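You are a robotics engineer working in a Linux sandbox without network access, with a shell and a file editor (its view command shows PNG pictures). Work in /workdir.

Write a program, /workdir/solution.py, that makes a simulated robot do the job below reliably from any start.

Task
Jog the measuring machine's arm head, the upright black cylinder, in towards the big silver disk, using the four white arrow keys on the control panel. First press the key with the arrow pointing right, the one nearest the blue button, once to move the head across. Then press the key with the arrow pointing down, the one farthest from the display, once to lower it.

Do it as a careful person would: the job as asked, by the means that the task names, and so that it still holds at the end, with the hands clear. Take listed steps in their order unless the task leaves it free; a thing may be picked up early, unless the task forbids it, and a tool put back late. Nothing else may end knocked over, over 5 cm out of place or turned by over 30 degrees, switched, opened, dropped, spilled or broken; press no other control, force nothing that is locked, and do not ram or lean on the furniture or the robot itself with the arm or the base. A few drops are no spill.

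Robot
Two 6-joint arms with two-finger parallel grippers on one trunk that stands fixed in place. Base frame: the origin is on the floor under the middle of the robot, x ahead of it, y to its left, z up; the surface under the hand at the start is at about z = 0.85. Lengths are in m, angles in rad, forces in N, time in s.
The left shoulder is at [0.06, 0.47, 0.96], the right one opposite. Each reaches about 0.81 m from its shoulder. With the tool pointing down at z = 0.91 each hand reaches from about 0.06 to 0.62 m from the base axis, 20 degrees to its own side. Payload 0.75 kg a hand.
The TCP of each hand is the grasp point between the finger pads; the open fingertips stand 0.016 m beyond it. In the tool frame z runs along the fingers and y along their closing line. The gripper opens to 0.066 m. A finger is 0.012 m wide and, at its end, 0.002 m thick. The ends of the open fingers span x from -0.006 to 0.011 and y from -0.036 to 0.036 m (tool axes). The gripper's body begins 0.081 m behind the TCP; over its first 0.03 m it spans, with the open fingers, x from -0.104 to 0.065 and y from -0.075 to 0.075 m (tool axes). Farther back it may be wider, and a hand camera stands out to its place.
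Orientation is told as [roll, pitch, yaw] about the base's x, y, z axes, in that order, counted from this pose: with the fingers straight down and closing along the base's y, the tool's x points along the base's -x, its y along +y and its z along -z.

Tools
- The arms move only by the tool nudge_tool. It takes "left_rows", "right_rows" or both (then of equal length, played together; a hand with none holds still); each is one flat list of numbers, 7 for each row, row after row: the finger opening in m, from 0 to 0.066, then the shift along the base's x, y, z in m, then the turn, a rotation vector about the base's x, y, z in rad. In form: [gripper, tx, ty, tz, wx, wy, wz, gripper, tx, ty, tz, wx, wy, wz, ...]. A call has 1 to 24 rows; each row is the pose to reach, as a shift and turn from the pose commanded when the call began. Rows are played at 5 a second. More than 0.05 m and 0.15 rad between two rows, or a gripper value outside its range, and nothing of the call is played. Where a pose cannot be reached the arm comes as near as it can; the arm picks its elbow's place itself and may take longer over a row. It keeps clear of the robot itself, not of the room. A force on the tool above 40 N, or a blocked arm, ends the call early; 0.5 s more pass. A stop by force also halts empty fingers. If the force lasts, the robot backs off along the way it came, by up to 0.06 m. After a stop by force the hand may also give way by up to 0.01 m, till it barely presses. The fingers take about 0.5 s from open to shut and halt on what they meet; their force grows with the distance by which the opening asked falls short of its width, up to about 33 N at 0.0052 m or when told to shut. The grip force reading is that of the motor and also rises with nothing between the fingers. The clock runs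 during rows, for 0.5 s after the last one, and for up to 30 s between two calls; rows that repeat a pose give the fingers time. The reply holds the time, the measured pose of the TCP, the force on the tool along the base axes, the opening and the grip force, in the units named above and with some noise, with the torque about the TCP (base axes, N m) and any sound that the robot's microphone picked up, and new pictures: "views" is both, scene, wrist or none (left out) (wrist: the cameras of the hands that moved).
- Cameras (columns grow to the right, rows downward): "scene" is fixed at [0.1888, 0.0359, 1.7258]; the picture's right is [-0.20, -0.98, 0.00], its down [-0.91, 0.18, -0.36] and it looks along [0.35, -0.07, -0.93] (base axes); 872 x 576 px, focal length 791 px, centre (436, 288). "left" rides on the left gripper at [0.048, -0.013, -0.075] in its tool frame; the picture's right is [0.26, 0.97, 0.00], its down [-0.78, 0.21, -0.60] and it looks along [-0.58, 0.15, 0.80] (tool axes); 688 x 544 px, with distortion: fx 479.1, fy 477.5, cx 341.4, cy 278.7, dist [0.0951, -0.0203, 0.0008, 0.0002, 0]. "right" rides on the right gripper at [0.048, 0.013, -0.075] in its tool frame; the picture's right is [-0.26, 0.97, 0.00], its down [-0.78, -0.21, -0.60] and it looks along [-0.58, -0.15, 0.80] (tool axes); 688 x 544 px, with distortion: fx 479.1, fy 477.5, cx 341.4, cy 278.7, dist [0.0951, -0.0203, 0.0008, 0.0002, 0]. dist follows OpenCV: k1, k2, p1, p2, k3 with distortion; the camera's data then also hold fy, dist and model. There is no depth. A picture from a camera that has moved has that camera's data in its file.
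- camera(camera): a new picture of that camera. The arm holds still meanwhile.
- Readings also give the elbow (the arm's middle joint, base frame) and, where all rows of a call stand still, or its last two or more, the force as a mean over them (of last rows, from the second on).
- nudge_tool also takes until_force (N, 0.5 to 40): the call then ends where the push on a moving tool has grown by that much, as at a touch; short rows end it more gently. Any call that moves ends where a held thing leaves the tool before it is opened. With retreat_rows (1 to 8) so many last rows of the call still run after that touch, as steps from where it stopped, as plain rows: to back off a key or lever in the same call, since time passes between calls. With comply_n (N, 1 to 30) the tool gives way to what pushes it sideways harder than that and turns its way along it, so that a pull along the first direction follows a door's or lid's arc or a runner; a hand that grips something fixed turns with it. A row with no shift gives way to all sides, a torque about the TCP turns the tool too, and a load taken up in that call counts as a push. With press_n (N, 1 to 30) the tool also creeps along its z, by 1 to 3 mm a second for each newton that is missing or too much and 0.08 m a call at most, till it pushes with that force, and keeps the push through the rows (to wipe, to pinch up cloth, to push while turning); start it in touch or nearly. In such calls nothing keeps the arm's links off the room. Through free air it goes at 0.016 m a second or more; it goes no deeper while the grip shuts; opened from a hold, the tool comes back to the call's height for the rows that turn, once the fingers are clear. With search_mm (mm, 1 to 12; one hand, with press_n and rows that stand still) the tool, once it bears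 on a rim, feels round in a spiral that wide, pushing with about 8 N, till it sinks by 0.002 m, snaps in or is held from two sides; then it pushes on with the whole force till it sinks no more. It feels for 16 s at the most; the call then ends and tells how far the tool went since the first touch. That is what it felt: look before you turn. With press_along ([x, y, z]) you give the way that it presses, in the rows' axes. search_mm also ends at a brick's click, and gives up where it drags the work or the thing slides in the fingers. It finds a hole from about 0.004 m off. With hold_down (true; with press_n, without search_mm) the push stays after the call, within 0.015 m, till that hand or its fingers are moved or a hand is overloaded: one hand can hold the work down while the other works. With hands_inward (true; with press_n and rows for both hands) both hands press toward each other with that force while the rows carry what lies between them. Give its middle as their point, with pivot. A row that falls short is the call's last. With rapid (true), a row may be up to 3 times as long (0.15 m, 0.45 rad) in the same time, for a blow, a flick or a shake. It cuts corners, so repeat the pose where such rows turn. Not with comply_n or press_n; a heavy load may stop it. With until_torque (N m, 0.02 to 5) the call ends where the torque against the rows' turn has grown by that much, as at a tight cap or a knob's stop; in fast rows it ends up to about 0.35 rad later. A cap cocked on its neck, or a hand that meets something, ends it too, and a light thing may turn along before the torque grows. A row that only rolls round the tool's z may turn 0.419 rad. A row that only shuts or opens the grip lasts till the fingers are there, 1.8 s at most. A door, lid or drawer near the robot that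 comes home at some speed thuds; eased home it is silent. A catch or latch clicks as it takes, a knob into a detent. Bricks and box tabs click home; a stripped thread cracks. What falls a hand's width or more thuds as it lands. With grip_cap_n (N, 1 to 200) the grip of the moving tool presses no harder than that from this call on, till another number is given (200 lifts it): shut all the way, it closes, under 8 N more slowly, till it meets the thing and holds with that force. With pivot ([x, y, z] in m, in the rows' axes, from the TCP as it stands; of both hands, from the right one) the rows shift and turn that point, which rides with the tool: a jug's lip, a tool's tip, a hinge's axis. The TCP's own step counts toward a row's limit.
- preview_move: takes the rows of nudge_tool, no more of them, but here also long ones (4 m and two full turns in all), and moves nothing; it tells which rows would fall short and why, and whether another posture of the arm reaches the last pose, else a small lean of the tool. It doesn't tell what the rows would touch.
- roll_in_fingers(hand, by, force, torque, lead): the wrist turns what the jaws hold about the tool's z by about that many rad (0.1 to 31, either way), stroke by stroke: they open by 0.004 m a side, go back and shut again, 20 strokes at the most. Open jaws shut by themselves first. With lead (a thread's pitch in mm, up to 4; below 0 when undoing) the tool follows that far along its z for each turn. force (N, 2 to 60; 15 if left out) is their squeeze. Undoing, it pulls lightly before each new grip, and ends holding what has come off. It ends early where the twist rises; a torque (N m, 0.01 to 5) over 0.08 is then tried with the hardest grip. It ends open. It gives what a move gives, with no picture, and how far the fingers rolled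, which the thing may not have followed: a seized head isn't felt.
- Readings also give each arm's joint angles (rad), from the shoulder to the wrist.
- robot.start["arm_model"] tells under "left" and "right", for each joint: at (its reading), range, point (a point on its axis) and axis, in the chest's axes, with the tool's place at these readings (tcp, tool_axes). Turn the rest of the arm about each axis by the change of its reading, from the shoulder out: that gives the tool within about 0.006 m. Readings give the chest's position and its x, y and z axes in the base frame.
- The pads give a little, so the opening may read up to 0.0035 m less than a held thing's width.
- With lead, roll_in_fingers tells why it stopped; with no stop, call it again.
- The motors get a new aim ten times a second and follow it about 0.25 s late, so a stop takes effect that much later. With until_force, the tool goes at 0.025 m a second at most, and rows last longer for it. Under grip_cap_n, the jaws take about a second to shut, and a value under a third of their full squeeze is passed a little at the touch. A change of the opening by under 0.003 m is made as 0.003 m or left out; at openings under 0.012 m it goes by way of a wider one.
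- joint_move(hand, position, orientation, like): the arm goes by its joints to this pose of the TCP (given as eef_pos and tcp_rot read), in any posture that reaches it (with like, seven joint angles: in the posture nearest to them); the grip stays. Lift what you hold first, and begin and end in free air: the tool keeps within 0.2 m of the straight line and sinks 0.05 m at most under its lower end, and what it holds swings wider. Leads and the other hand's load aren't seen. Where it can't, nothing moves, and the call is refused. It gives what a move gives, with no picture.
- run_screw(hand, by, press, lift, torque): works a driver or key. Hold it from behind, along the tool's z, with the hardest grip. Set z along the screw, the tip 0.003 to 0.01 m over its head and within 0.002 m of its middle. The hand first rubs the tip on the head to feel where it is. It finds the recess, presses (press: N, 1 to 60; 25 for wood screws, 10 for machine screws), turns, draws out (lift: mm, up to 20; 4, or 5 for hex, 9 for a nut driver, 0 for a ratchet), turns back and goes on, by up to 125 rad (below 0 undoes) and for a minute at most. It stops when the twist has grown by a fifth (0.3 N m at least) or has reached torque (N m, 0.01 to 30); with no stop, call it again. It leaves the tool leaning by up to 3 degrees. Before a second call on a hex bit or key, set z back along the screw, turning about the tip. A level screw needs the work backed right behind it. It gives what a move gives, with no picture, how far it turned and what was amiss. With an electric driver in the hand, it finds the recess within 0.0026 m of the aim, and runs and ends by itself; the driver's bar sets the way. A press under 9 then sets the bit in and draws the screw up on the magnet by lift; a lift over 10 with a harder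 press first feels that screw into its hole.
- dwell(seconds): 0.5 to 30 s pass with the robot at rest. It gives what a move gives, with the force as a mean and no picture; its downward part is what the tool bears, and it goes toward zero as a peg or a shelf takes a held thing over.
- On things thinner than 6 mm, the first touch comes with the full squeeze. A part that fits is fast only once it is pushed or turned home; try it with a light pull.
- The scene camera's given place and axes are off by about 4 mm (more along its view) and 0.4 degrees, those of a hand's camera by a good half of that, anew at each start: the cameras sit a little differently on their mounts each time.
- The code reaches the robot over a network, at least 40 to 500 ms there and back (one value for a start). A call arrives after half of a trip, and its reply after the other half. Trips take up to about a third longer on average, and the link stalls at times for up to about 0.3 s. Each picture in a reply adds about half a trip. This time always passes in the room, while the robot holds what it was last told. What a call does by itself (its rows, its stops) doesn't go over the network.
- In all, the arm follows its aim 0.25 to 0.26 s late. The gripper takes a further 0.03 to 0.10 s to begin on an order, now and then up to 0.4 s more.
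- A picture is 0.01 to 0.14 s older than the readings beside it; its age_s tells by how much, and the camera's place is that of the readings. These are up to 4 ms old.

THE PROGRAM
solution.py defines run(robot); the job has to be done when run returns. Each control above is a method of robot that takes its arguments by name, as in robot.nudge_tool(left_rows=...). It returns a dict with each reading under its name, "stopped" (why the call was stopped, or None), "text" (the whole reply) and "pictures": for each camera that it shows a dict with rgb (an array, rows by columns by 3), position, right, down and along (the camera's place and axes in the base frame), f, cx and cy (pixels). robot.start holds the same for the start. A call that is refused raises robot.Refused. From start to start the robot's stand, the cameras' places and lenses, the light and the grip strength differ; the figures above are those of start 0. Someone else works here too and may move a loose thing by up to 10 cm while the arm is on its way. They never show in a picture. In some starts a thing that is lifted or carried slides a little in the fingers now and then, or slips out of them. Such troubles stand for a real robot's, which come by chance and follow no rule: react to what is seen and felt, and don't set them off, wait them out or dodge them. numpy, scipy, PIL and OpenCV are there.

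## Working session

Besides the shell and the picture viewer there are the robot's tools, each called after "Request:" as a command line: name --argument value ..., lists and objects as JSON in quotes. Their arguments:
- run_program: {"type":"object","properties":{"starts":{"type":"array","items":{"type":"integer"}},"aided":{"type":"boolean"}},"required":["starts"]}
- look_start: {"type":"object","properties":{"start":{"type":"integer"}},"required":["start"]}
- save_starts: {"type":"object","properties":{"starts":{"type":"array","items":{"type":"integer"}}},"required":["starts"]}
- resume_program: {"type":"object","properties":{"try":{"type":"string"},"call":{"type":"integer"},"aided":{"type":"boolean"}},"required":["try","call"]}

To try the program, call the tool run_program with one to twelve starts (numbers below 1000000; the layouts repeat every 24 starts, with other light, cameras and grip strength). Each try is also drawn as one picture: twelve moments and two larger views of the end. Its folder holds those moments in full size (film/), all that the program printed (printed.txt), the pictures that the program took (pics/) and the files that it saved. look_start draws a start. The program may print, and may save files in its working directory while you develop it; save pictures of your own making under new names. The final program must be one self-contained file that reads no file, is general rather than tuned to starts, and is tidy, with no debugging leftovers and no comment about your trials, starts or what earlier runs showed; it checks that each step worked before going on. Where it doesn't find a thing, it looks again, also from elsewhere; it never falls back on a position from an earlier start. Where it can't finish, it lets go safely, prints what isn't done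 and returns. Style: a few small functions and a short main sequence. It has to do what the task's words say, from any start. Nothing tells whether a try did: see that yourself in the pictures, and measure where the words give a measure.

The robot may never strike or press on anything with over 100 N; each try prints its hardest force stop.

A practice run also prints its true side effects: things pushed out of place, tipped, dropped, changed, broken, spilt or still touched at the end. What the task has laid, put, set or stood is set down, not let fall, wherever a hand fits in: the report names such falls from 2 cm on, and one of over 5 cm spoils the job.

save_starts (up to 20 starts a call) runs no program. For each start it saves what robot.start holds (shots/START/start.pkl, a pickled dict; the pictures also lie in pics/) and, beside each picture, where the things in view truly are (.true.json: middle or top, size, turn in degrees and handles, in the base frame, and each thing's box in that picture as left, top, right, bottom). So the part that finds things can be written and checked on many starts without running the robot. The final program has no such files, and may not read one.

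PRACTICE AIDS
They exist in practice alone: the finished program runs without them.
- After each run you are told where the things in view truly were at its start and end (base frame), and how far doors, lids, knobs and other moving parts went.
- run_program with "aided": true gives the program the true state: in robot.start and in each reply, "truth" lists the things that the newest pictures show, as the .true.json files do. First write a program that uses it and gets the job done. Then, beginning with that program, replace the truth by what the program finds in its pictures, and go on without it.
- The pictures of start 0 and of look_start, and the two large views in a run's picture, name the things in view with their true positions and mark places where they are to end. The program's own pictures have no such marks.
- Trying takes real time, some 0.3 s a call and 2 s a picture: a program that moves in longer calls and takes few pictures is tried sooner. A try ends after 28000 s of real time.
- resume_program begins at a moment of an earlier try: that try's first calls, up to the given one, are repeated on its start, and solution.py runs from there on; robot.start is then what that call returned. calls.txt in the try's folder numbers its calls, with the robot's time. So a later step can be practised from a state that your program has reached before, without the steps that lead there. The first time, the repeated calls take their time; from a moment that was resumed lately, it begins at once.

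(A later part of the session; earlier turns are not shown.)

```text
truly, at the end (base frame, m): jog right key middle [0.522, 0.028, 0.885], slid to -0.0 (shut 0.0, open 0.002); jog down key middle [0.504, 0.064, 0.885], slid to -0.0 (shut 0.0, open 0.002); speed dial middle [0.537, 0.162, 0.89], turned to 60.0 degrees (shut 0.0, open 120.0); jog left key middle [0.522, 0.1, 0.885], slid to -0.0 (shut 0.0, open 0.002); axis dial middle [0.537, 0.258, 0.89], turned to 0.0 degrees (shut 0.0, open 120.0); scan key middle [0.518, -0.185, 0.885], slid to -0.0 (shut 0.0, open 0.002); alumina sample middle [0.527, -0.339, 0.859], turned -90.0 degrees; jog up key middle [0.543, 0.064, 0.885], slid to -0.0 (shut 0.0, open 0.002); graphite sample middle [0.527, -0.401, 0.86], turned -90.0 degrees; measure key middle [0.518, -0.135, 0.885], slid to -0.0 (shut 0.0, open 0.002); home key middle [0.518, -0.035, 0.885], slid to -0.0 (shut 0.0, open 0.002); sample tray middle [0.558, -0.37, 0.854], turned -90.0 degrees; zero key middle [0.518, -0.085, 0.885], slid to -0.0 (shut 0.0, open 0.002); mains switch middle [0.607, 0.255, 0.89], turned to 90.0 degrees (shut 0.0, open 90.0); emergency stop middle [0.597, -0.178, 0.905], slid to -0.0 (shut 0.0, open 0.006); steel sample middle [0.589, -0.308, 0.858], turned -90.0 degrees
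truly, parts that move: jog right key slides from 0 (shut) to 2 (open) mm: -0 at the start, -0 to -0 on the way, -0 at the end; jog down key slides from 0 (shut) to 2 (open) mm: -0 at the start, -0 to -0 on the way, -0 at the end; zero key slides from 0 (shut) to 2 (open) mm: -0 at the start, -0 to -0 on the way, -0 at the end; measure key slides from 0 (shut) to 2 (open) mm: -0 at the start, -0 to -0 on the way, -0 at the end; home key slides from 0 (shut) to 2 (open) mm: -0 at the start, -0 to -0 on the way, -0 at the end; scan key slides from 0 (shut) to 2 (open) mm: -0 at the start, -0 to -0 on the way, -0 at the end; jog left key slides from 0 (shut) to 2 (open) mm: -0 at the start, -0 to -0 on the way, -0 at the end; speed dial turns from 0 (shut) to 120 (open) degrees: 60 at the start, 60 to 60 on the way, 60 at the end
Pressed the right key (clicks heard: 1); the X counter moved.
Pressed the down key (clicks heard: 1); the Z counter moved.

start 5453: the program ran to its end; ended at 38 s after 20 calls; force stops 0; side effects: none; picture: runs/020_start5453/film.png
truly, at the start (base frame, m): jog right key middle [0.522, 0.028, 0.885], slid to -0.0 (shut 0.0, open 0.002); jog down key middle [0.504, 0.064, 0.885], slid to -0.0 (shut 0.0, open 0.002); zero key middle [0.518, -0.085, 0.885], slid to -0.0 (shut 0.0, open 0.002); measure key middle [0.518, -0.135, 0.885], slid to -0.0 (shut 0.0, open 0.002); jog left key middle [0.522, 0.1, 0.885], slid to -0.0 (shut 0.0, open 0.002); home key middle [0.518, -0.035, 0.885], slid to -0.0 (shut 0.0, open 0.002); scan key middle [0.518, -0.185, 0.885], slid to -0.0 (shut 0.0, open 0.002); speed dial middle [0.537, 0.162, 0.89], turned to 60.0 degrees (shut 0.0, open 120.0); jog up key middle [0.543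, 0.064, 0.885], slid to -0.0 (shut 0.0, open 0.002); axis dial middle [0.537, 0.258, 0.89], turned to 0.0 degrees (shut 0.0, open 120.0); emergency stop middle [0.597, -0.178, 0.905], slid to -0.0 (shut 0.0, open 0.006); mains switch middle [0.607, 0.255, 0.89], turned to 90.0 degrees (shut 0.0, open 90.0); alumina sample middle [0.527, -0.339, 0.859], turned -90.0 degrees
truly, at the end (base frame, m): jog right key middle [0.522, 0.028, 0.885], slid to -0.0 (shut 0.0, open 0.002); jog down key middle [0.504, 0.064, 0.885], slid to -0.0 (shut 0.0, open 0.002); speed dial middle [0.537, 0.162, 0.89], turned to 60.0 degrees (shut 0.0, open 120.0); jog left key middle [0.522, 0.1, 0.885], slid to -0.0 (shut 0.0, open 0.002); scan key middle [0.518, -0.185, 0.885], slid to -0.0 (shut 0.0, open 0.002); jog up key middle [0.543, 0.064, 0.885], slid to -0.0 (shut 0.0, open 0.002); alumina sample middle [0.527, -0.339, 0.859], turned -90.0 degrees; measure key middle [0.518, -0.135, 0.885], slid to -0.0 (shut 0.0, open 0.002); graphite sample middle [0.527, -0.401, 0.86], turned -90.0 degrees; home key middle [0.518, -0.035, 0.885], slid to -0.0 (shut 0.0, open 0.002); zero key middle [0.518, -0.085, 0.885], slid to -0.0 (shut 0.0, open 0.002); sample tray middle [0.558, -0.37, 0.854], turned -90.0 degrees; emergency stop middle [0.597, -0.178, 0.905], slid to -0.0 (shut 0.0, open 0.006); steel sample middle [0.589, -0.308, 0.858], turned -90.0 degrees; brass sample middle [0.589, -0.37, 0.859], turned -90.0 degrees; copper sample middle [0.589, -0.432, 0.858], turned -90.0 degrees
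truly, parts that move: jog right key slides from 0 (shut) to 2 (open) mm: -0 at the start, -0 to -0 on the way, -0 at the end; jog down key slides from 0 (shut) to 2 (open) mm: -0 at the start, -0 to -0 on the way, -0 at the end; zero key slides from 0 (shut) to 2 (open) mm: -0 at the start, -0 to -0 on the way, -0 at the end; measure key slides from 0 (shut) to 2 (open) mm: -0 at the start, -0 to -0 on the way, -0 at the end; jog left key slides from 0 (shut) to 2 (open) mm: -0 at the start, -0 to -0 on the way, -0 at the end; home key slides from 0 (shut) to 2 (open) mm: -0 at the start, -0 to -0 on the way, -0 at the end; scan key slides from 0 (shut) to 2 (open) mm: -0 at the start, -0 to -0 on the way, -0 at the end; speed dial turns from 0 (shut) to 120 (open) degrees: 60 at the start, 60 to 60 on the way, 60 at the end
Pressed the right key (clicks heard: 1); the X counter moved.
Pressed the down key (clicks heard: 1); the Z counter moved.

start 6566: the program ran to its end; ended at 43 s after 21 calls; force stops 0; side effects: none; picture: runs/020_start6566/film.png
truly, at the start (base frame, m): jog right key middle [0.522, 0.028, 0.885], slid to -0.0 (shut 0.0, open 0.002); jog down key middle [0.504, 0.064, 0.885], slid to -0.0 (shut 0.0, open 0.002); zero key middle [0.518, -0.085, 0.885], slid to -0.0 (shut 0.0, open 0.002); home key middle [0.518, -0.035, 0.885], slid to -0.0 (shut 0.0, open 0.002); measure key middle [0.518, -0.135, 0.885], slid to -0.0 (shut 0.0, open 0.002); jog left key middle [0.522, 0.1, 0.885], slid to -0.0 (shut 0.0, open 0.002); speed dial middle [0.537, 0.162, 0.89], turned to 60.0 degrees (shut 0.0, open 120.0); scan key middle [0.518, -0.185, 0.885], slid to -0.0 (shut 0.0, open 0.002); jog up key middle [0.543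, 0.064, 0.885], slid to -0.0 (shut 0.0, open 0.002); axis dial middle [0.537, 0.258, 0.89], turned to 0.0 degrees (shut 0.0, open 120.0); emergency stop middle [0.597, -0.178, 0.905], slid to -0.0 (shut 0.0, open 0.006); mains switch middle [0.607, 0.255, 0.89], turned to 90.0 degrees (shut 0.0, open 90.0)
truly, at the end (base frame, m): jog right key middle [0.522, 0.028, 0.885], slid to -0.0 (shut 0.0, open 0.002); jog down key middle [0.504, 0.064, 0.885], slid to -0.0 (shut 0.0, open 0.002); speed dial middle [0.537, 0.162, 0.89], turned to 60.0 degrees (shut 0.0, open 120.0); jog left key middle [0.522, 0.1, 0.885], slid to -0.0 (shut 0.0, open 0.002); scan key middle [0.518, -0.185, 0.885], slid to -0.0 (shut 0.0, open 0.002); axis dial middle [0.537, 0.258, 0.89], turned to 0.0 degrees (shut 0.0, open 120.0); alumina sample middle [0.527, -0.339, 0.859], turned -90.0 degrees; measure key middle [0.518, -0.135, 0.885], slid to -0.0 (shut 0.0, open 0.002); jog up key middle [0.543, 0.064, 0.885], slid to -0.0 (shut 0.0, open 0.002); graphite sample middle [0.527, -0.401, 0.86], turned -90.0 degrees; sample tray middle [0.558, -0.37, 0.854], turned -90.0 degrees; zero key middle [0.518, -0.085, 0.885], slid to -0.0 (shut 0.0, open 0.002); home key middle [0.518, -0.035, 0.885], slid to -0.0 (shut 0.0, open 0.002); emergency stop middle [0.597, -0.178, 0.905], slid to -0.0 (shut 0.0, open 0.006); steel sample middle [0.589, -0.308, 0.858], turned -90.0 degrees; mains switch middle [0.607, 0.255, 0.89], turned to 90.0 degrees (shut 0.0, open 90.0)
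truly, parts that move: jog right key slides from 0 (shut) to 2 (open) mm: -0 at the start, -0 to -0 on the way, -0 at the end; jog down key slides from 0 (shut) to 2 (open) mm: -0 at the start, -0 to -0 on the way, -0 at the end; zero key slides from 0 (shut) to 2 (open) mm: -0 at the start, -0 to -0 on the way, -0 at the end; home key slides from 0 (shut) to 2 (open) mm: -0 at the start, -0 to -0 on the way, -0 at the end; measure key slides from 0 (shut) to 2 (open) mm: -0 at the start, -0 to -0 on the way, -0 at the end; jog left key slides from 0 (shut) to 2 (open) mm: -0 at the start, -0 to -0 on the way, -0 at the end; speed dial turns from 0 (shut) to 120 (open) degrees: 60 at the start, 60 to 60 on the way, 60 at the end; scan key slides from 0 (shut) to 2 (open) mm: -0 at the start, -0 to -0 on the way, -0 at the end
Pressed the right key (clicks heard: 1); the X counter moved.
Pressed the down key (clicks heard: 1); the Z counter moved.

start 7679: the program ran to its end; ended at 42 s after 20 calls; force stops 0; side effects: none; picture: runs/020_start7679/film.png
truly, at the start (base frame, m): jog right key middle [0.522, 0.028, 0.885], slid to -0.0 (shut 0.0, open 0.002); jog down key middle [0.504, 0.064, 0.885], slid to -0.0 (shut 0.0, open 0.002); speed dial middle [0.537, 0.162, 0.89], turned to 60.0 degrees (shut 0.0, open 120.0); jog left key middle [0.522, 0.1, 0.885], slid to -0.0 (shut 0.0, open 0.002); axis dial middle [0.537, 0.258, 0.89], turned to 0.0 degrees (shut 0.0, open 120.0); zero key middle [0.518, -0.085, 0.885], slid to -0.0 (shut 0.0, open 0.002); home key middle [0.518, -0.035, 0.885], slid to -0.0 (shut 0.0, open 0.002); measure key middle [0.518, -0.135, 0.885], slid to -0.0 (shut 0.0, open 0.002); jog up key middle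 [0.543, 0.064, 0.885], slid to -0.0 (shut 0.0, open 0.002); scan key middle [0.518, -0.185, 0.885], slid to -0.0 (shut 0.0, open 0.002); mains switch middle [0.607, 0.255, 0.89], turned to 90.0 degrees (shut 0.0, open 90.0); emergency stop middle [0.597, -0.178, 0.905], slid to -0.0 (shut 0.0, open 0.006); alumina sample middle [0.527, -0.339, 0.859], turned -90.0 degrees
truly, at the end (base frame, m): jog right key middle [0.522, 0.028, 0.885], slid to -0.0 (shut 0.0, open 0.002); jog down key middle [0.504, 0.064, 0.885], slid to -0.0 (shut 0.0, open 0.002); speed dial middle [0.537, 0.162, 0.89], turned to 60.0 degrees (shut 0.0, open 120.0); jog left key middle [0.522, 0.1, 0.885], slid to -0.0 (shut 0.0, open 0.002); scan key middle [0.518, -0.185, 0.885], slid to -0.0 (shut 0.0, open 0.002); alumina sample middle [0.527, -0.339, 0.859], turned -90.0 degrees; graphite sample middle [0.527, -0.401, 0.86], turned -90.0 degrees; measure key middle [0.518, -0.135, 0.885], slid to -0.0 (shut 0.0, open 0.002); jog up key middle [0.543, 0.064, 0.885], slid to -0.0 (shut 0.0, open 0.002); sample tray middle [0.558, -0.37, 0.854], turned -90.0 degrees; zero key middle [0.518, -0.085, 0.885], slid to -0.0 (shut 0.0, open 0.002); home key middle [0.518, -0.035, 0.885], slid to -0.0 (shut 0.0, open 0.002); emergency stop middle [0.597, -0.178, 0.905], slid to -0.0 (shut 0.0, open 0.006); steel sample middle [0.589, -0.308, 0.858], turned -90.0 degrees; brass sample middle [0.589, -0.37, 0.859], turned -90.0 degrees; copper sample middle [0.589, -0.432, 0.858], turned -90.0 degrees
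truly, parts that move: jog right key slides from 0 (shut) to 2 (open) mm: -0 at the start, -0 to -0 on the way, -0 at the end; jog down key slides from 0 (shut) to 2 (open) mm: -0 at the start, -0 to -0 on the way, -0 at the end; speed dial turns from 0 (shut) to 120 (open) degrees: 60 at the start, 60 to 60 on the way, 60 at the end; jog left key slides from 0 (shut) to 2 (open) mm: -0 at the start, -0 to -0 on the way, -0 at the end; axis dial turns from 0 (shut) to 120 (open) degrees: 0 at the start, 0 to 0 on the way, 0 at the end; zero key slides from 0 (shut) to 2 (open) mm: -0 at the start, -0 to -0 on the way, -0 at the end; home key slides from 0 (shut) to 2 (open) mm: -0 at the start, -0 to -0 on the way, -0 at the end; measure key slides from 0 (shut) to 2 (open) mm: -0 at the start, -0 to -0 on the way, -0 at the end
Pressed the right key (clicks heard: 1); the X counter moved.
Pressed the down key (clicks heard: 1); the Z counter moved.

start 8792: the program ran to its end; ended at 38 s after 19 calls; force stops 0; side effects: none; picture: runs/020_start8792/film.png
truly, at the start (base frame, m): jog right key middle [0.522, 0.028, 0.885], slid to -0.0 (shut 0.0, open 0.002); jog down key middle [0.504, 0.064, 0.885], slid to -0.0 (shut 0.0, open 0.002); speed dial middle [0.537, 0.162, 0.89], turned to 60.0 degrees (shut 0.0, open 120.0); jog left key middle [0.522, 0.1, 0.885], slid to -0.0 (shut 0.0, open 0.002); axis dial middle [0.537, 0.258, 0.89], turned to 0.0 degrees (shut 0.0, open 120.0); measure key middle [0.518, -0.135, 0.885], slid to -0.0 (shut 0.0, open 0.002); zero key middle [0.518, -0.085, 0.885], slid to -0.0 (shut 0.0, open 0.002); scan key middle [0.518, -0.185, 0.885], slid to -0.0 (shut 0.0, open 0.002); home key middle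 [0.518, -0.035, 0.885], slid to -0.0 (shut 0.0, open 0.002); jog up key middle [0.543, 0.064, 0.885], slid to -0.0 (shut 0.0, open 0.002); mains switch middle [0.607, 0.255, 0.89], turned to 90.0 degrees (shut 0.0, open 90.0); emergency stop middle [0.597, -0.178, 0.905], slid to -0.0 (shut 0.0, open 0.006); alumina sample middle [0.527, -0.339, 0.859], turned -90.0 degrees
truly, at the end (base frame, m): jog right key middle [0.522, 0.028, 0.885], slid to -0.0 (shut 0.0, open 0.002); jog down key middle [0.504, 0.064, 0.885], slid to -0.0 (shut 0.0, open 0.002); speed dial middle [0.537, 0.162, 0.89], turned to 60.0 degrees (shut 0.0, open 120.0); jog left key middle [0.522, 0.1, 0.885], slid to -0.0 (shut 0.0, open 0.002); axis dial middle [0.537, 0.258, 0.89], turned to 0.0 degrees (shut 0.0, open 120.0); scan key middle [0.518, -0.185, 0.885], slid to -0.0 (shut 0.0, open 0.002); jog up key middle [0.543, 0.064, 0.885], slid to -0.0 (shut 0.0, open 0.002); alumina sample middle [0.527, -0.339, 0.859], turned -90.0 degrees; graphite sample middle [0.527, -0.401, 0.86], turned -90.0 degrees; measure key middle [0.518, -0.135, 0.885], slid to -0.0 (shut 0.0, open 0.002); home key middle [0.518, -0.035, 0.885], slid to -0.0 (shut 0.0, open 0.002); sample tray middle [0.558, -0.37, 0.854], turned -90.0 degrees; mains switch middle [0.607, 0.255, 0.89], turned to 90.0 degrees (shut 0.0, open 90.0); zero key middle [0.518, -0.085, 0.885], slid to -0.0 (shut 0.0, open 0.002); emergency stop middle [0.597, -0.178, 0.905], slid to -0.0 (shut 0.0, open 0.006); steel sample middle [0.589, -0.308, 0.858], turned -90.0 degrees
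truly, parts that move: jog right key slides from 0 (shut) to 2 (open) mm: -0 at the start, -0 to -0 on the way, -0 at the end; jog down key slides from 0 (shut) to 2 (open) mm: -0 at the start, -0 to -0 on the way, -0 at the end; speed dial turns from 0 (shut) to 120 (open) degrees: 60 at the start, 60 to 60 on the way, 60 at the end; jog left key slides from 0 (shut) to 2 (open) mm: -0 at the start, -0 to -0 on the way, -0 at the end; axis dial turns from 0 (shut) to 120 (open) degrees: 0 at the start, 0 to 0 on the way, 0 at the end; measure key slides from 0 (shut) to 2 (open) mm: -0 at the start, -0 to -0 on the way, -0 at the end; zero key slides from 0 (shut) to 2 (open) mm: -0 at the start, -0 to -0 on the way, -0 at the end; scan key slides from 0 (shut) to 2 (open) mm: -0 at the start, -0 to -0 on the way, -0 at the end
Pressed the right key (clicks heard: 1); the X counter moved.
Pressed the down key (clicks heard: 1); the Z counter moved.

start 9905: the program ran to its end; ended at 38 s after 21 calls; force stops 0; side effects: none; picture: runs/020_start9905/film.png
truly, at the start (base frame, m): jog right key middle [0.522, 0.028, 0.885], slid to -0.0 (shut 0.0, open 0.002); jog down key middle [0.504, 0.064, 0.885], slid to -0.0 (shut 0.0, open 0.002); speed dial middle [0.537, 0.162, 0.89], turned to 60.0 degrees (shut 0.0, open 120.0); jog left key middle [0.522, 0.1, 0.885], slid to -0.0 (shut 0.0, open 0.002); axis dial middle [0.537, 0.258, 0.89], turned to 0.0 degrees (shut 0.0, open 120.0); measure key middle [0.518, -0.135, 0.885], slid to -0.0 (shut 0.0, open 0.002); zero key middle [0.518, -0.085, 0.885], slid to -0.0 (shut 0.0, open 0.002); scan key middle [0.518, -0.185, 0.885], slid to -0.0 (shut 0.0, open 0.002); home key middle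 [0.518, -0.035, 0.885], slid to -0.0 (shut 0.0, open 0.002); jog up key middle [0.543, 0.064, 0.885], slid to -0.0 (shut 0.0, open 0.002); mains switch middle [0.607, 0.255, 0.89], turned to 90.0 degrees (shut 0.0, open 90.0); emergency stop middle [0.597, -0.178, 0.905], slid to -0.0 (shut 0.0, open 0.006); alumina sample middle [0.527, -0.339, 0.859], turned -90.0 degrees
truly, at the end (base frame, m): jog right key middle [0.522, 0.028, 0.885], slid to -0.0 (shut 0.0, open 0.002); jog down key middle [0.504, 0.064, 0.885], slid to -0.0 (shut 0.0, open 0.002); speed dial middle [0.537, 0.162, 0.89], turned to 60.0 degrees (shut 0.0, open 120.0); jog left key middle [0.522, 0.1, 0.885], slid to -0.0 (shut 0.0, open 0.002); scan key middle [0.518, -0.185, 0.885], slid to -0.0 (shut 0.0, open 0.002); alumina sample middle [0.527, -0.339, 0.859], turned -90.0 degrees; jog up key middle [0.543, 0.064, 0.885], slid to -0.0 (shut 0.0, open 0.002); graphite sample middle [0.527, -0.401, 0.86], turned -90.0 degrees; measure key middle [0.518, -0.135, 0.885], slid to -0.0 (shut 0.0, open 0.002); sample tray middle [0.558, -0.37, 0.854], turned -90.0 degrees; home key middle [0.518, -0.035, 0.885], slid to -0.0 (shut 0.0, open 0.002); zero key middle [0.518, -0.085, 0.885], slid to -0.0 (shut 0.0, open 0.002); emergency stop middle [0.597, -0.178, 0.905], slid to -0.0 (shut 0.0, open 0.006); steel sample middle [0.589, -0.308, 0.858], turned -90.0 degrees; brass sample middle [0.589, -0.37, 0.859], turned -90.0 degrees; copper sample middle [0.589, -0.432, 0.858], turned -90.0 degrees
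truly, parts that move: jog right key slides from 0 (shut) to 2 (open) mm: -0 at the start, -0 to -0 on the way, -0 at the end; jog down key slides from 0 (shut) to 2 (open) mm: -0 at the start, -0 to -0 on the way, -0 at the end; speed dial turns from 0 (shut) to 120 (open) degrees: 60 at the start, 60 to 60 on the way, 60 at the end; jog left key slides from 0 (shut) to 2 (open) mm: -0 at the start, -0 to -0 on the way, -0 at the end; axis dial turns from 0 (shut) to 120 (open) degrees: 0 at the start, 0 to 0 on the way, 0 at the end; measure key slides from 0 (shut) to 2 (open) mm: -0 at the start, -0 to -0 on the way, -0 at the end; zero key slides from 0 (shut) to 2 (open) mm: -0 at the start, -0 to -0 on the way, -0 at the end; scan key slides from 0 (shut) to 2 (open) mm: -0 at the start, -0 to -0 on the way, -0 at the end
Pressed the right key (clicks heard: 1); the X counter moved.
Pressed the down key (clicks heard: 1); the Z counter moved.

start 11018: the program ran to its end; ended at 39 s after 20 calls; force stops 0; side effects: none; picture: runs/020_start11018/film.png
truly, at the start (base frame, m): jog right key middle [0.522, 0.028, 0.885], slid to -0.0 (shut 0.0, open 0.002); jog down key middle [0.504, 0.064, 0.885], slid to -0.0 (shut 0.0, open 0.002); zero key middle [0.518, -0.085, 0.885], slid to -0.0 (shut 0.0, open 0.002); measure key middle [0.518, -0.135, 0.885], slid to -0.0 (shut 0.0, open 0.002); home key middle [0.518, -0.035, 0.885], slid to -0.0 (shut 0.0, open 0.002); speed dial middle [0.537, 0.162, 0.89], turned to 60.0 degrees (shut 0.0, open 120.0); jog left key middle [0.522, 0.1, 0.885], slid to -0.0 (shut 0.0, open 0.002); scan key middle [0.518, -0.185, 0.885], slid to -0.0 (shut 0.0, open 0.002); axis dial middle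 [0.537, 0.258, 0.89], turned to 0.0 degrees (shut 0.0, open 120.0); jog up key middle [0.543, 0.064, 0.885], slid to -0.0 (shut 0.0, open 0.002); emergency stop middle [0.597, -0.178, 0.905], slid to -0.0 (shut 0.0, open 0.006); mains switch middle [0.607, 0.255, 0.89], turned to 90.0 degrees (shut 0.0, open 90.0); alumina sample middle [0.527, -0.339, 0.859], turned -90.0 degrees
truly, at the end (base frame, m): jog right key middle [0.522, 0.028, 0.885], slid to -0.0 (shut 0.0, open 0.002); jog down key middle [0.504, 0.064, 0.885], slid to -0.0 (shut 0.0, open 0.002); jog left key middle [0.522, 0.1, 0.885], slid to -0.0 (shut 0.0, open 0.002); speed dial middle [0.537, 0.162, 0.89], turned to 60.0 degrees (shut 0.0, open 120.0); axis dial middle [0.537, 0.258, 0.89], turned to 0.0 degrees (shut 0.0, open 120.0); jog up key middle [0.543, 0.064, 0.885], slid to -0.0 (shut 0.0, open 0.002); scan key middle [0.518, -0.185, 0.885], slid to -0.0 (shut 0.0, open 0.002); alumina sample middle [0.527, -0.339, 0.859], turned -90.0 degrees; measure key middle [0.518, -0.135, 0.885], slid to -0.0 (shut 0.0, open 0.002); home key middle [0.518, -0.035, 0.885], slid to -0.0 (shut 0.0, open 0.002); graphite sample middle [0.527, -0.401, 0.86], turned -90.0 degrees; mains switch middle [0.607, 0.255, 0.89], turned to 90.0 degrees (shut 0.0, open 90.0); zero key middle [0.518, -0.085, 0.885], slid to -0.0 (shut 0.0, open 0.002); sample tray middle [0.558, -0.37, 0.854], turned -90.0 degrees; emergency stop middle [0.597, -0.178, 0.905], slid to -0.0 (shut 0.0, open 0.006); steel sample middle [0.589, -0.308, 0.858], turned -90.0 degrees
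truly, parts that move: jog right key slides from 0 (shut) to 2 (open) mm: -0 at the start, -0 to -0 on the way, -0 at the end; jog down key slides from 0 (shut) to 2 (open) mm: -0 at the start, -0 to -0 on the way, -0 at the end; zero key slides from 0 (shut) to 2 (open) mm: -0 at the start, -0 to -0 on the way, -0 at the end; measure key slides from 0 (shut) to 2 (open) mm: -0 at the start, -0 to -0 on the way, -0 at the end; home key slides from 0 (shut) to 2 (open) mm: -0 at the start, -0 to -0 on the way, -0 at the end; speed dial turns from 0 (shut) to 120 (open) degrees: 60 at the start, 60 to 60 on the way, 60 at the end; jog left key slides from 0 (shut) to 2 (open) mm: -0 at the start, -0 to -0 on the way, -0 at the end; scan key slides from 0 (shut) to 2 (open) mm: -0 at the start, -0 to -0 on the way, -0 at the end
Pressed the right key (clicks heard: 1); the X counter moved.
Pressed the down key (clicks heard: 1); the Z counter moved.

start 12131: the program ran to its end; ended at 39 s after 22 calls; force stops 0; side effects: none; picture: runs/020_start12131/film.png
truly, at the start (base frame, m): jog right key middle [0.522, 0.028, 0.885], slid to -0.0 (shut 0.0, open 0.002); jog down key middle [0.504, 0.064, 0.885], slid to -0.0 (shut 0.0, open 0.002); speed dial middle [0.537, 0.162, 0.89], turned to 60.0 degrees (shut 0.0, open 120.0); jog left key middle [0.522, 0.1, 0.885], slid to -0.0 (shut 0.0, open 0.002); zero key middle [0.518, -0.085, 0.885], slid to -0.0 (shut 0.0, open 0.002); home key middle [0.518, -0.035, 0.885], slid to -0.0 (shut 0.0, open 0.002); axis dial middle [0.537, 0.258, 0.89], turned to 0.0 degrees (shut 0.0, open 120.0); measure key middle [0.518, -0.135, 0.885], slid to -0.0 (shut 0.0, open 0.002); scan key middle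 [0.518, -0.185, 0.885], slid to -0.0 (shut 0.0, open 0.002); jog up key middle [0.543, 0.064, 0.885], slid to -0.0 (shut 0.0, open 0.002); mains switch middle [0.607, 0.255, 0.89], turned to 90.0 degrees (shut 0.0, open 90.0); emergency stop middle [0.597, -0.178, 0.905], slid to -0.0 (shut 0.0, open 0.006); alumina sample middle [0.527, -0.339, 0.859], turned -90.0 degrees
truly, at the end (base frame, m): jog right key middle [0.522, 0.028, 0.885], slid to -0.0 (shut 0.0, open 0.002); jog down key middle [0.504, 0.064, 0.885], slid to -0.0 (shut 0.0, open 0.002); jog left key middle [0.522, 0.1, 0.885], slid to -0.0 (shut 0.0, open 0.002); speed dial middle [0.537, 0.162, 0.89], turned to 60.0 degrees (shut 0.0, open 120.0); axis dial middle [0.537, 0.258, 0.89], turned to 0.0 degrees (shut 0.0, open 120.0); scan key middle [0.518, -0.185, 0.885], slid to -0.0 (shut 0.0, open 0.002); alumina sample middle [0.527, -0.339, 0.859], turned -90.0 degrees; jog up key middle [0.543, 0.064, 0.885], slid to -0.0 (shut 0.0, open 0.002); graphite sample middle [0.527, -0.401, 0.86], turned -90.0 degrees; measure key middle [0.518, -0.135, 0.885], slid to -0.0 (shut 0.0, open 0.002); home key middle [0.518, -0.035, 0.885], slid to -0.0 (shut 0.0, open 0.002); sample tray middle [0.558, -0.37, 0.854], turned -90.0 degrees; zero key middle [0.518, -0.085, 0.885], slid to -0.0 (shut 0.0, open 0.002); emergency stop middle [0.597, -0.178, 0.905], slid to -0.0 (shut 0.0, open 0.006); mains switch middle [0.607, 0.255, 0.89], turned to 90.0 degrees (shut 0.0, open 90.0); steel sample middle [0.589, -0.308, 0.858], turned -90.0 degrees
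truly, parts that move: jog right key slides from 0 (shut) to 2 (open) mm: -0 at the start, -0 to -0 on the way, -0 at the end; jog down key slides from 0 (shut) to 2 (open) mm: -0 at the start, -0 to -0 on the way, -0 at the end; speed dial turns from 0 (shut) to 120 (open) degrees: 60 at the start, 60 to 60 on the way, 60 at the end; jog left key slides from 0 (shut) to 2 (open) mm: -0 at the start, -0 to -0 on the way, -0 at the end; zero key slides from 0 (shut) to 2 (open) mm: -0 at the start, -0 to -0 on the way, -0 at the end; home key slides from 0 (shut) to 2 (open) mm: -0 at the start, -0 to -0 on the way, -0 at the end; axis dial turns from 0 (shut) to 120 (open) degrees: 0 at the start, 0 to 0 on the way, 0 at the end; measure key slides from 0 (shut) to 2 (open) mm: -0 at the start, -0 to -0 on the way, -0 at the end
Pressed the right key (clicks heard: 1); the X counter moved.
Pressed the down key (clicks heard: 1); the Z counter moved.

start 13244: the program ran to its end; ended at 41 s after 21 calls; force stops 0; side effects: none; picture: runs/020_start13244/film.png
truly, at the start (base frame, m): jog right key middle [0.522, 0.028, 0.885], slid to -0.0 (shut 0.0, open 0.002); jog down key middle [0.504, 0.064, 0.885], slid to -0.0 (shut 0.0, open 0.002); zero key middle [0.518, -0.085, 0.885], slid to -0.0 (shut 0.0, open 0.002); measure key middle [0.518, -0.135, 0.885], slid to -0.0 (shut 0.0, open 0.002); home key middle [0.518, -0.035, 0.885], slid to -0.0 (shut 0.0, open 0.002); scan key middle [0.518, -0.185, 0.885], slid to -0.0 (shut 0.0, open 0.002); jog left key middle [0.522, 0.1, 0.885], slid to -0.0 (shut 0.0, open 0.002); speed dial middle [0.537, 0.162, 0.89], turned to 60.0 degrees (shut 0.0, open 120.0); jog up key middle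 [0.543, 0.064, 0.885], slid to -0.0 (shut 0.0, open 0.002); emergency stop middle [0.597, -0.178, 0.905], slid to -0.0 (shut 0.0, open 0.006); axis dial middle [0.537, 0.258, 0.89], turned to 0.0 degrees (shut 0.0, open 120.0); alumina sample middle [0.527, -0.339, 0.859], turned -90.0 degrees; mains switch middle [0.607, 0.255, 0.89], turned to 90.0 degrees (shut 0.0, open 90.0)
truly, at the end (base frame, m): jog right key middle [0.522, 0.028, 0.885], slid to -0.0 (shut 0.0, open 0.002); jog down key middle [0.504, 0.064, 0.885], slid to -0.0 (shut 0.0, open 0.002); speed dial middle [0.537, 0.162, 0.89], turned to 60.0 degrees (shut 0.0, open 120.0); jog left key middle [0.522, 0.1, 0.885], slid to -0.0 (shut 0.0, open 0.002); axis dial middle [0.537, 0.258, 0.89], turned to 0.0 degrees (shut 0.0, open 120.0); scan key middle [0.518, -0.185, 0.885], slid to -0.0 (shut 0.0, open 0.002); alumina sample middle [0.527, -0.339, 0.859], turned -90.0 degrees; jog up key middle [0.543, 0.064, 0.885], slid to -0.0 (shut 0.0, open 0.002); graphite sample middle [0.527, -0.401, 0.86], turned -90.0 degrees; measure key middle [0.518, -0.135, 0.885], slid to -0.0 (shut 0.0, open 0.002); sample tray middle [0.558, -0.37, 0.854], turned -90.0 degrees; home key middle [0.518, -0.035, 0.885], slid to -0.0 (shut 0.0, open 0.002); zero key middle [0.518, -0.085, 0.885], slid to -0.0 (shut 0.0, open 0.002); emergency stop middle [0.597, -0.178, 0.905], slid to -0.0 (shut 0.0, open 0.006); steel sample middle [0.589, -0.308, 0.858], turned -90.0 degrees; brass sample middle [0.589, -0.37, 0.859], turned -90.0 degrees
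truly, parts that move: jog right key slides from 0 (shut) to 2 (open) mm: -0 at the start, -0 to -0 on the way, -0 at the end; jog down key slides from 0 (shut) to 2 (open) mm: -0 at the start, -0 to -0 on the way, -0 at the end; zero key slides from 0 (shut) to 2 (open) mm: -0 at the start, -0 to -0 on the way, -0 at the end; measure key slides from 0 (shut) to 2 (open) mm: -0 at the start, -0 to -0 on the way, -0 at the end; home key slides from 0 (shut) to 2 (open) mm: -0 at the start, -0 to -0 on the way, -0 at the end; scan key slides from 0 (shut) to 2 (open) mm: -0 at the start, -0 to -0 on the way, -0 at the end; jog left key slides from 0 (shut) to 2 (open) mm: -0 at the start, -0 to -0 on the way, -0 at the end; speed dial turns from 0 (shut) to 120 (open) degrees: 60 at the start, 60 to 60 on the way, 60 at the end
Pressed the right key (clicks heard: 1); the X counter moved.
Pressed the down key (clicks heard: 1); the Z counter moved.
```

```bash
cd /workdir; ls; ls runs | tail -20; cmp solution.py dev/main.py && echo same; cat solution.py
```

```text
dev
pics
runs
shots
solution.py
start0
016_start68
017_start2
017_start3
017_start40
018_start2
018_start40
019_start2
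019_start40
020_start1001
020_start11018
020_start12131
020_start13244
020_start2114
020_start3227
020_start4340
020_start5453
020_start6566
020_start7679
020_start8792
020_start9905
same
"""Jog the measuring machine's head: press the right arrow key once, then the down arrow key once.

The left hand presses with its shut fingertips, leaning outward for reach. Its camera measures
where the fingertips truly are against the keypad, and watches the display's X and Z counters.
Places on the level are complex numbers x + iy; heights count from the tops of the keys.
"""
import itertools
from collections import namedtuple

import cv2
import numpy as np
from scipy.optimize import least_squares
from scipy.spatial.transform import Rotation

# The panel's build, from the keypad's middle: real towards the display, imaginary to the left.
ARROWS = {"up": 0.0206 + 0j, "left": 0.0356j, "down": -0.0176 + 0j, "right": -0.0356j}
BLUE_BUTTON = -0.004 - 0.099j
COUNTERS = {"X": (-0.071, -0.007), "Z": (-0.151, -0.101)}  # sideways span of the digits
COUNTER_LINE, COUNTER_HEIGHT, DISPLAY_SLOPE = 0.0805, 0.017, 0.577
KEY_TOP = 0.85 + 0.038  # bench plus panel; the hand camera measures the true distance

# The robot.
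SHOULDER = np.array([0.06, 0.47, 0.96])
UP = np.array([0.0, 0.0, 1.0])
TOOL_DOWN = np.diag([-1.0, 1.0, -1.0])
CAMERA = np.array([0.048, -0.013, -0.075])  # tool frame
FINGERTIP = np.array([0.008, 0.0, 0.016])  # tool frame: the lowest edge when the hand leans
OPEN, SHUT = 0.066, 0.0
LEAN, ROLL = np.radians(40), 0.4
REST = np.array([0.28, 0.17, 1.09])

Keypad = namedtuple("Keypad", "middle heading")


class NotDone(Exception):
    """A step of the job could not be finished."""


def point(place, height=0.0):
    """Base-frame points for places and heights."""
    return np.stack(np.broadcast_arrays(np.real(place), np.imag(place), KEY_TOP + height), -1)


def on_panel(keypad, offset, height=0.0):
    return point(keypad.middle + keypad.heading * offset, height)


def project(picture, points):
    """Pixels at which a picture shows base-frame points."""
    rays = points - picture["position"]
    depth = np.maximum(rays @ picture["along"], 1e-3)
    x, y = rays @ picture["right"] / depth, rays @ picture["down"] / depth
    k1, k2, p1, p2, _ = picture.get("dist", np.zeros(5))
    r2 = np.minimum(x * x + y * y, 2.0)
    radial = 1 + k1 * r2 + k2 * r2 * r2
    u = x * radial + 2 * p1 * x * y + p2 * (r2 + 2 * x * x)
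    v = y * radial + 2 * p2 * x * y + p1 * (r2 + 2 * y * y)
    return np.stack([picture["f"] * u + picture["cx"], picture.get("fy", picture["f"]) * v + picture["cy"]], -1)


def sample(picture, points):
    """The picture's colours at a grid of base-frame points, lightly smoothed."""
    pixels = project(picture, points).astype(np.float32)
    return cv2.GaussianBlur(cv2.remap(picture["rgb"], pixels, None, cv2.INTER_LINEAR).astype(np.float32), (0, 0), 1.0)


def blobs(mask, places, smallest, largest):
    """Middle, fullness (1 for a disc) and third moment of each blob with an area in the range."""
    cell = abs(places[0, 1] - places[0, 0]) ** 2
    _, labels, stats, _ = cv2.connectedComponentsWithStats(mask.astype(np.uint8))
    for label, (left, top, width, height, count) in enumerate(stats):
        if label and smallest < count * cell < largest:
            box = np.s_[top:top + height, left:left + width]
            spot = places[box][labels[box] == label]
            spokes = spot - spot.mean()
            spread = np.mean(abs(spokes) ** 2)
            yield spot.mean(), count * cell / (2 * np.pi * spread), np.mean(spokes**3) / spread**1.5


def find_marks(picture, middle, half_width):
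    """Dark triangles (place, third moment) and blue discs (place) in a top view of the key plane."""
    span = np.arange(-half_width, half_width, 0.0005)
    places = middle + span[:, None] + 1j * span
    colours = sample(picture, point(places))
    grey = colours.mean(-1)
    ground = cv2.morphologyEx(grey, cv2.MORPH_CLOSE, np.ones((33, 33), np.uint8))
    triangles = [(place, moment) for darkness in (0.75, 0.55)
                 for place, full, moment in blobs(grey < darkness * ground, places, 25e-6, 110e-6)
                 if full > 0.7 and abs(moment) > 0.45]
    red, green, blue = colours.transpose(2, 0, 1)
    is_blue = (blue > 1.8 * red + 5) & (blue > 1.2 * green)
    return triangles, [place for place, full, _ in blobs(is_blue, places, 220e-6, 800e-6) if full > 0.85]


def name_arrows(triangles, keypad, within):
    """Places of the triangles that lie and point as the keypad's arrows do, by name."""
    arrows = {}
    for name, offset in ARROWS.items():
        spoke = keypad.heading * offset
        expected = keypad.middle + spoke
        alike = [place for place, moment in triangles
                 if abs(place - expected) < within and abs(np.angle(moment / spoke**3)) < 0.7]
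        if alike:
            arrows[name] = min(alike, key=lambda place: abs(place - expected))
    return arrows


def diamonds(triangles):
    """Every keypad whose four arrows are among the triangles."""
    for (left, _), (right, _) in itertools.permutations(triangles, 2):
        keypad = Keypad((left + right) / 2, (left - right) / (ARROWS["left"] - ARROWS["right"]))
        if 0.75 < abs(keypad.heading) < 1.3 and len(name_arrows(triangles, keypad, 0.007)) == 4:
            yield keypad


def rows_through(steps, opening):
    """The flat rows of nudge_tool for a list of six-number steps."""
    return [float(value) for step in steps for value in (opening, *step)]


def leaning(keypad):
    """Tool axes that lean from the shoulder towards the keypad, the camera on the near side."""
    bearing = np.angle(keypad.middle - complex(*SHOULDER[:2]))
    return Rotation.from_euler("ZYZ", [bearing, -LEAN, ROLL]).as_matrix() @ TOOL_DOWN


class Hand:
    """The left hand: its last readings, and the shift and turn (error) that make them true."""

    def __init__(self, robot):
        self.robot, self.reply = robot, robot.start
        self.tip, self.error = FINGERTIP, np.zeros(6)

    def pose(self, error=None):
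        """The fingertip's place and the tool's axes."""
        error = self.error if error is None else error
        axes = Rotation.from_euler("xyz", self.reply["left_tcp_rot"]).as_matrix() @ TOOL_DOWN
        place = self.reply["left_eef_pos"] + axes @ self.tip
        return place + error[:3], Rotation.from_rotvec(error[3:]).as_matrix() @ axes

    def picture(self, error=None):
        """The hand camera's last picture, with the camera where it truly is."""
        picture = self.reply["pictures"]["left"]
        (read_place, read_axes), (place, axes) = self.pose(np.zeros(6)), self.pose(error)
        turn = axes @ read_axes.T
        return {**picture, **{name: turn @ picture[name] for name in ("right", "down", "along")},
                "position": place + turn @ (picture["position"] - read_place)}

    def play(self, steps, opening, **options):
        self.reply = self.robot.nudge_tool(left_rows=rows_through(steps, opening), **options)

    def move(self, place, axes, opening, views="wrist"):
        """Take the fingertip straight to a place, turning to the axes (None: no turn), and settle."""
        now, now_axes = self.pose()
        axes = now_axes if axes is None else axes
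        shift = place - now - (axes - now_axes) @ self.tip
        turn = Rotation.from_matrix(axes @ now_axes.T).as_rotvec()
        count = min(22, 1 + int(max(np.linalg.norm(shift) / 0.025, np.linalg.norm(turn) / 0.1)))
        shares = np.minimum(np.arange(1, count + 3) / count, 1)
        self.play(np.outer(shares, np.r_[shift, turn]), opening, views=views)

    def swing(self, heights):
        """Lower or raise the shut hand from the shoulder alone.

        No joint then works against another, which would make a key bounce under the fingertip.
        """
        lever = self.reply["left_eef_pos"] - SHOULDER
        axis = np.cross(lever, UP)
        turns = np.outer(heights, axis / (axis @ axis))
        self.play(np.c_[Rotation.from_rotvec(turns).apply(lever) - lever, turns], SHUT)

    def rise(self):
        """Go up until the fingertip is clear of the controls."""
        for _ in range(3):
            if self.pose()[0][2] < KEY_TOP + 0.04:
                self.swing([0.03, 0.06, 0.06])


def make_room(hand):
    """Draw the idle right hand aside, out of the left hand's way and the cameras' view."""
    aside = -0.30 - hand.reply["right_eef_pos"][1]
    if aside < 0:
        steps = np.outer(np.linspace(0.1, 1, 10), [0, aside, 0, 0, 0, 0])
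        hand.reply = hand.robot.nudge_tool(right_rows=rows_through(steps, OPEN))


def finger_corner(picture, near, direction):
    """The pixel of the dark finger near a pixel that lies farthest in a direction."""
    left, top = np.maximum(near.astype(int) - 60, 0)
    window = cv2.cvtColor(picture["rgb"][top:top + 110, left:left + 120], cv2.COLOR_RGB2GRAY)
    dark = cv2.threshold(cv2.GaussianBlur(window, (0, 0), 1.0), 0, 1, cv2.THRESH_BINARY_INV | cv2.THRESH_OTSU)[1]
    _, labels, stats, _ = cv2.connectedComponentsWithStats(dark)
    pixels = np.argwhere(labels == 1 + stats[1:, cv2.CC_STAT_AREA].argmax())[:, ::-1] + [left, top]
    reach = pixels @ direction
    return pixels[reach > reach.max() - 1].mean(0)


def measure_fingertip(hand):
    """Refine the fingertip's place by the open fingers' corners, as the camera sits a little off."""
    for shift in ([0, 0, 0], [-0.02, 0, -0.04], [0, 0.07, 0], [0.03, -0.04, -0.06]):
        hand.move(REST + shift, TOOL_DOWN, OPEN)
        picture, (place, axes) = hand.picture(), hand.pose()
        corners = place + np.outer([-0.5, 0.5], hand.reply["left_opening"] * axes[:, 1])
        seen = [finger_corner(picture, near, direction)
                for near, direction in zip(project(picture, corners), ([0.8, -0.6], [-0.6, -0.8]))]
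        fit = least_squares(lambda off: (project(picture, corners + axes @ off) - seen).ravel(), np.zeros(3))
        if np.linalg.norm(fit.fun) < 4 and np.linalg.norm(fit.x) < 0.018:
            hand.tip = hand.tip + fit.x
            return


def pictures_of_bench(hand):
    """Pictures to search: the scene as it is, then with the hand aside, then from the hand."""
    yield hand.robot.camera(camera="scene")["pictures"]["scene"]
    hand.move(REST + [-0.05, 0.17, 0], TOOL_DOWN, OPEN, views="scene")
    yield hand.reply["pictures"]["scene"]
    for place in (0.36 + 0.06j, 0.42 + 0.12j, 0.34 - 0.03j, 0.40 + 0.22j):
        hand.move(point(place, 0.19), leaning(Keypad(place + 0.15, 1)), OPEN)
        yield hand.picture()


def find_keypad(hand):
    """The diamond of arrow keys that has the blue button beside its right arrow."""
    for picture in pictures_of_bench(hand):
        triangles, discs = find_marks(picture, 0.55 + 0j, 0.35)
        for middle, heading in diamonds(triangles):
            if any(abs(disc - middle - heading * BLUE_BUTTON) < 0.015 for disc in discs):
                return Keypad(middle, heading / abs(heading))
    raise NotDone("the arrow keys were not found")


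def arrows_in_view(picture, keypad):
    """The arrows that lie where they are expected or, if there are more, that agree nearby."""
    triangles, _ = find_marks(picture, keypad.middle, 0.13)
    guesses = [guess for guess in diamonds(triangles) if abs(np.angle(guess.heading / keypad.heading)) < 0.5]
    middles = [place - keypad.heading * offset for place, _ in triangles for offset in ARROWS.values()]
    guesses += [Keypad(middle, keypad.heading) for middle in middles if abs(middle - keypad.middle) < 0.05]
    groups = [name_arrows(triangles, guess, 0.007) for guess in guesses]
    return max([name_arrows(triangles, keypad, 0.007)] + [group for group in groups if len(group) > 1], key=len)


def sight(hand, keypad):
    """Correct the hand's pose by the arrows that its camera sees; return their names."""
    for _ in range(2):
        arrows = arrows_in_view(hand.picture(), keypad)
        if not arrows:
            break
        pixels = project(hand.picture(), point(list(arrows.values())))
        points = on_panel(keypad, np.array([ARROWS[name] for name in arrows]))
        doubt = np.repeat((0.03, 0.15) if len(arrows) == 4 else (0.002, 0.01), 3)

        def misfit(error):
            return np.r_[2 * (project(hand.picture(error), points) - pixels).ravel(), (error - hand.error) / doubt]

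        hand.error = least_squares(misfit, hand.error, x_scale=doubt).x
    return set(arrows)


def counter_points(keypad, counter):
    """A grid over one counter's digits on the sloping display, with a margin of 3 mm."""
    first, last = COUNTERS[counter]
    up = np.arange(-0.011, 0.011, 0.00025)[:, None]
    across = np.arange(first - 0.003, last + 0.003, 0.00025)
    return on_panel(keypad, COUNTER_LINE + up + 1j * across, COUNTER_HEIGHT + DISPLAY_SLOPE * up)


def read_counter(hand, keypad, counter):
    """A straightened picture (0 dark, 1 lit) of one counter, taken between the open fingers."""
    axes = leaning(keypad)
    view = axes @ (FINGERTIP - CAMERA) / np.linalg.norm(FINGERTIP - CAMERA)
    points = counter_points(keypad, counter)
    focus = on_panel(keypad, 0.05 - 0.055j)  # between the keypad and the counters
    for distance in (0.25, 0.25, 0.28, 0.22, 0.31):
        hand.move(focus - distance * view, axes, OPEN)
        if len(sight(hand, keypad)) < 4:
            continue
        picture = hand.picture()
        aside = project(picture, points)[..., 0] - project(picture, hand.pose()[0])[0]
        green = sample(picture, points)[..., 1]
        dark, lit = np.percentile(green, [10, 97])
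        if -145 < aside.min() and aside.max() < 118 and lit > 1.8 * dark:
            return (green - dark) / (lit - dark)
    raise NotDone(f"the {counter} counter could not be seen")


def difference(before, after):
    """The greatest difference between two pictures of a counter, once they are lined up."""
    before, after = (cv2.GaussianBlur(digits.astype(np.float32), (0, 0), 3) for digits in (before, after))
    digits = before[10:-10, 10:-10]
    left, top = cv2.minMaxLoc(cv2.matchTemplate(after, digits, cv2.TM_CCOEFF_NORMED))[3]
    return abs(after[top:top + digits.shape[0], left:left + digits.shape[1]] - digits).max()


def aim(hand, keypad, key):
    """Bring the fingertip just over a key's middle; tell whether it got there.

    Every step also goes down, which keeps the joints' friction taken up for the press. It goes
    down less after a wide miss, since a step to the side lets the soft arm sink by itself.
    """
    target = on_panel(keypad, ARROWS[key])
    hand.move(target + 0.06 * UP, leaning(keypad), SHUT)
    for _ in range(15):
        seen = sight(hand, keypad)
        place = hand.pose()[0]
        height, miss = place[2] - KEY_TOP, np.linalg.norm((place - target)[:2])
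        if key in seen and height < 0.024 and miss < 0.0025:
            return True
        if height < min(0.01 + 2 * miss, 0.035):
            break
        descent = max(0.004, 0.6 * (height - 0.016) - 2 * miss)
        hand.move(target + (height - descent) * UP, None, SHUT)
    return False


def tap(hand, overtravel):
    """Press and lift off in one call, as the head runs while a key is held; count the clicks.

    The soft arm turns the overtravel into a light push.
    """
    depth = hand.pose()[0][2] - KEY_TOP + overtravel
    down = np.linspace(0, -depth, 2 + int(depth / 0.006))[1:]
    hand.swing(np.r_[down, 0.035 * np.arange(5) - depth])
    return hand.reply["text"].count("click")


def jog(hand, keypad, key, counter):
    """Press a key once and see its counter change; try again only if the key did not go down."""
    before = read_counter(hand, keypad, counter)
    for overtravel in (0.024, 0.028, 0.032, 0.036, 0.04):
        clicks = tap(hand, overtravel) if aim(hand, keypad, key) else 0
        hand.rise()
        if difference(before, read_counter(hand, keypad, counter)) > 0.35:
            print(f"Pressed the {key} key (clicks heard: {clicks}); the {counter} counter moved.")
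            return
        if clicks:
            raise NotDone(f"a key clicked, but the {counter} counter did not move")
    raise NotDone(f"the {key} key could not be pressed")


def run(robot):
    hand = Hand(robot)
    try:
        make_room(hand)
        measure_fingertip(hand)
        keypad = find_keypad(hand)
        jog(hand, keypad, "right", "X")
        jog(hand, keypad, "down", "Z")
    except (NotDone, robot.Refused) as trouble:
        print(f"The job is not done: {trouble}.")
    hand.rise()
    hand.move(REST, TOOL_DOWN, SHUT, views="none")
```

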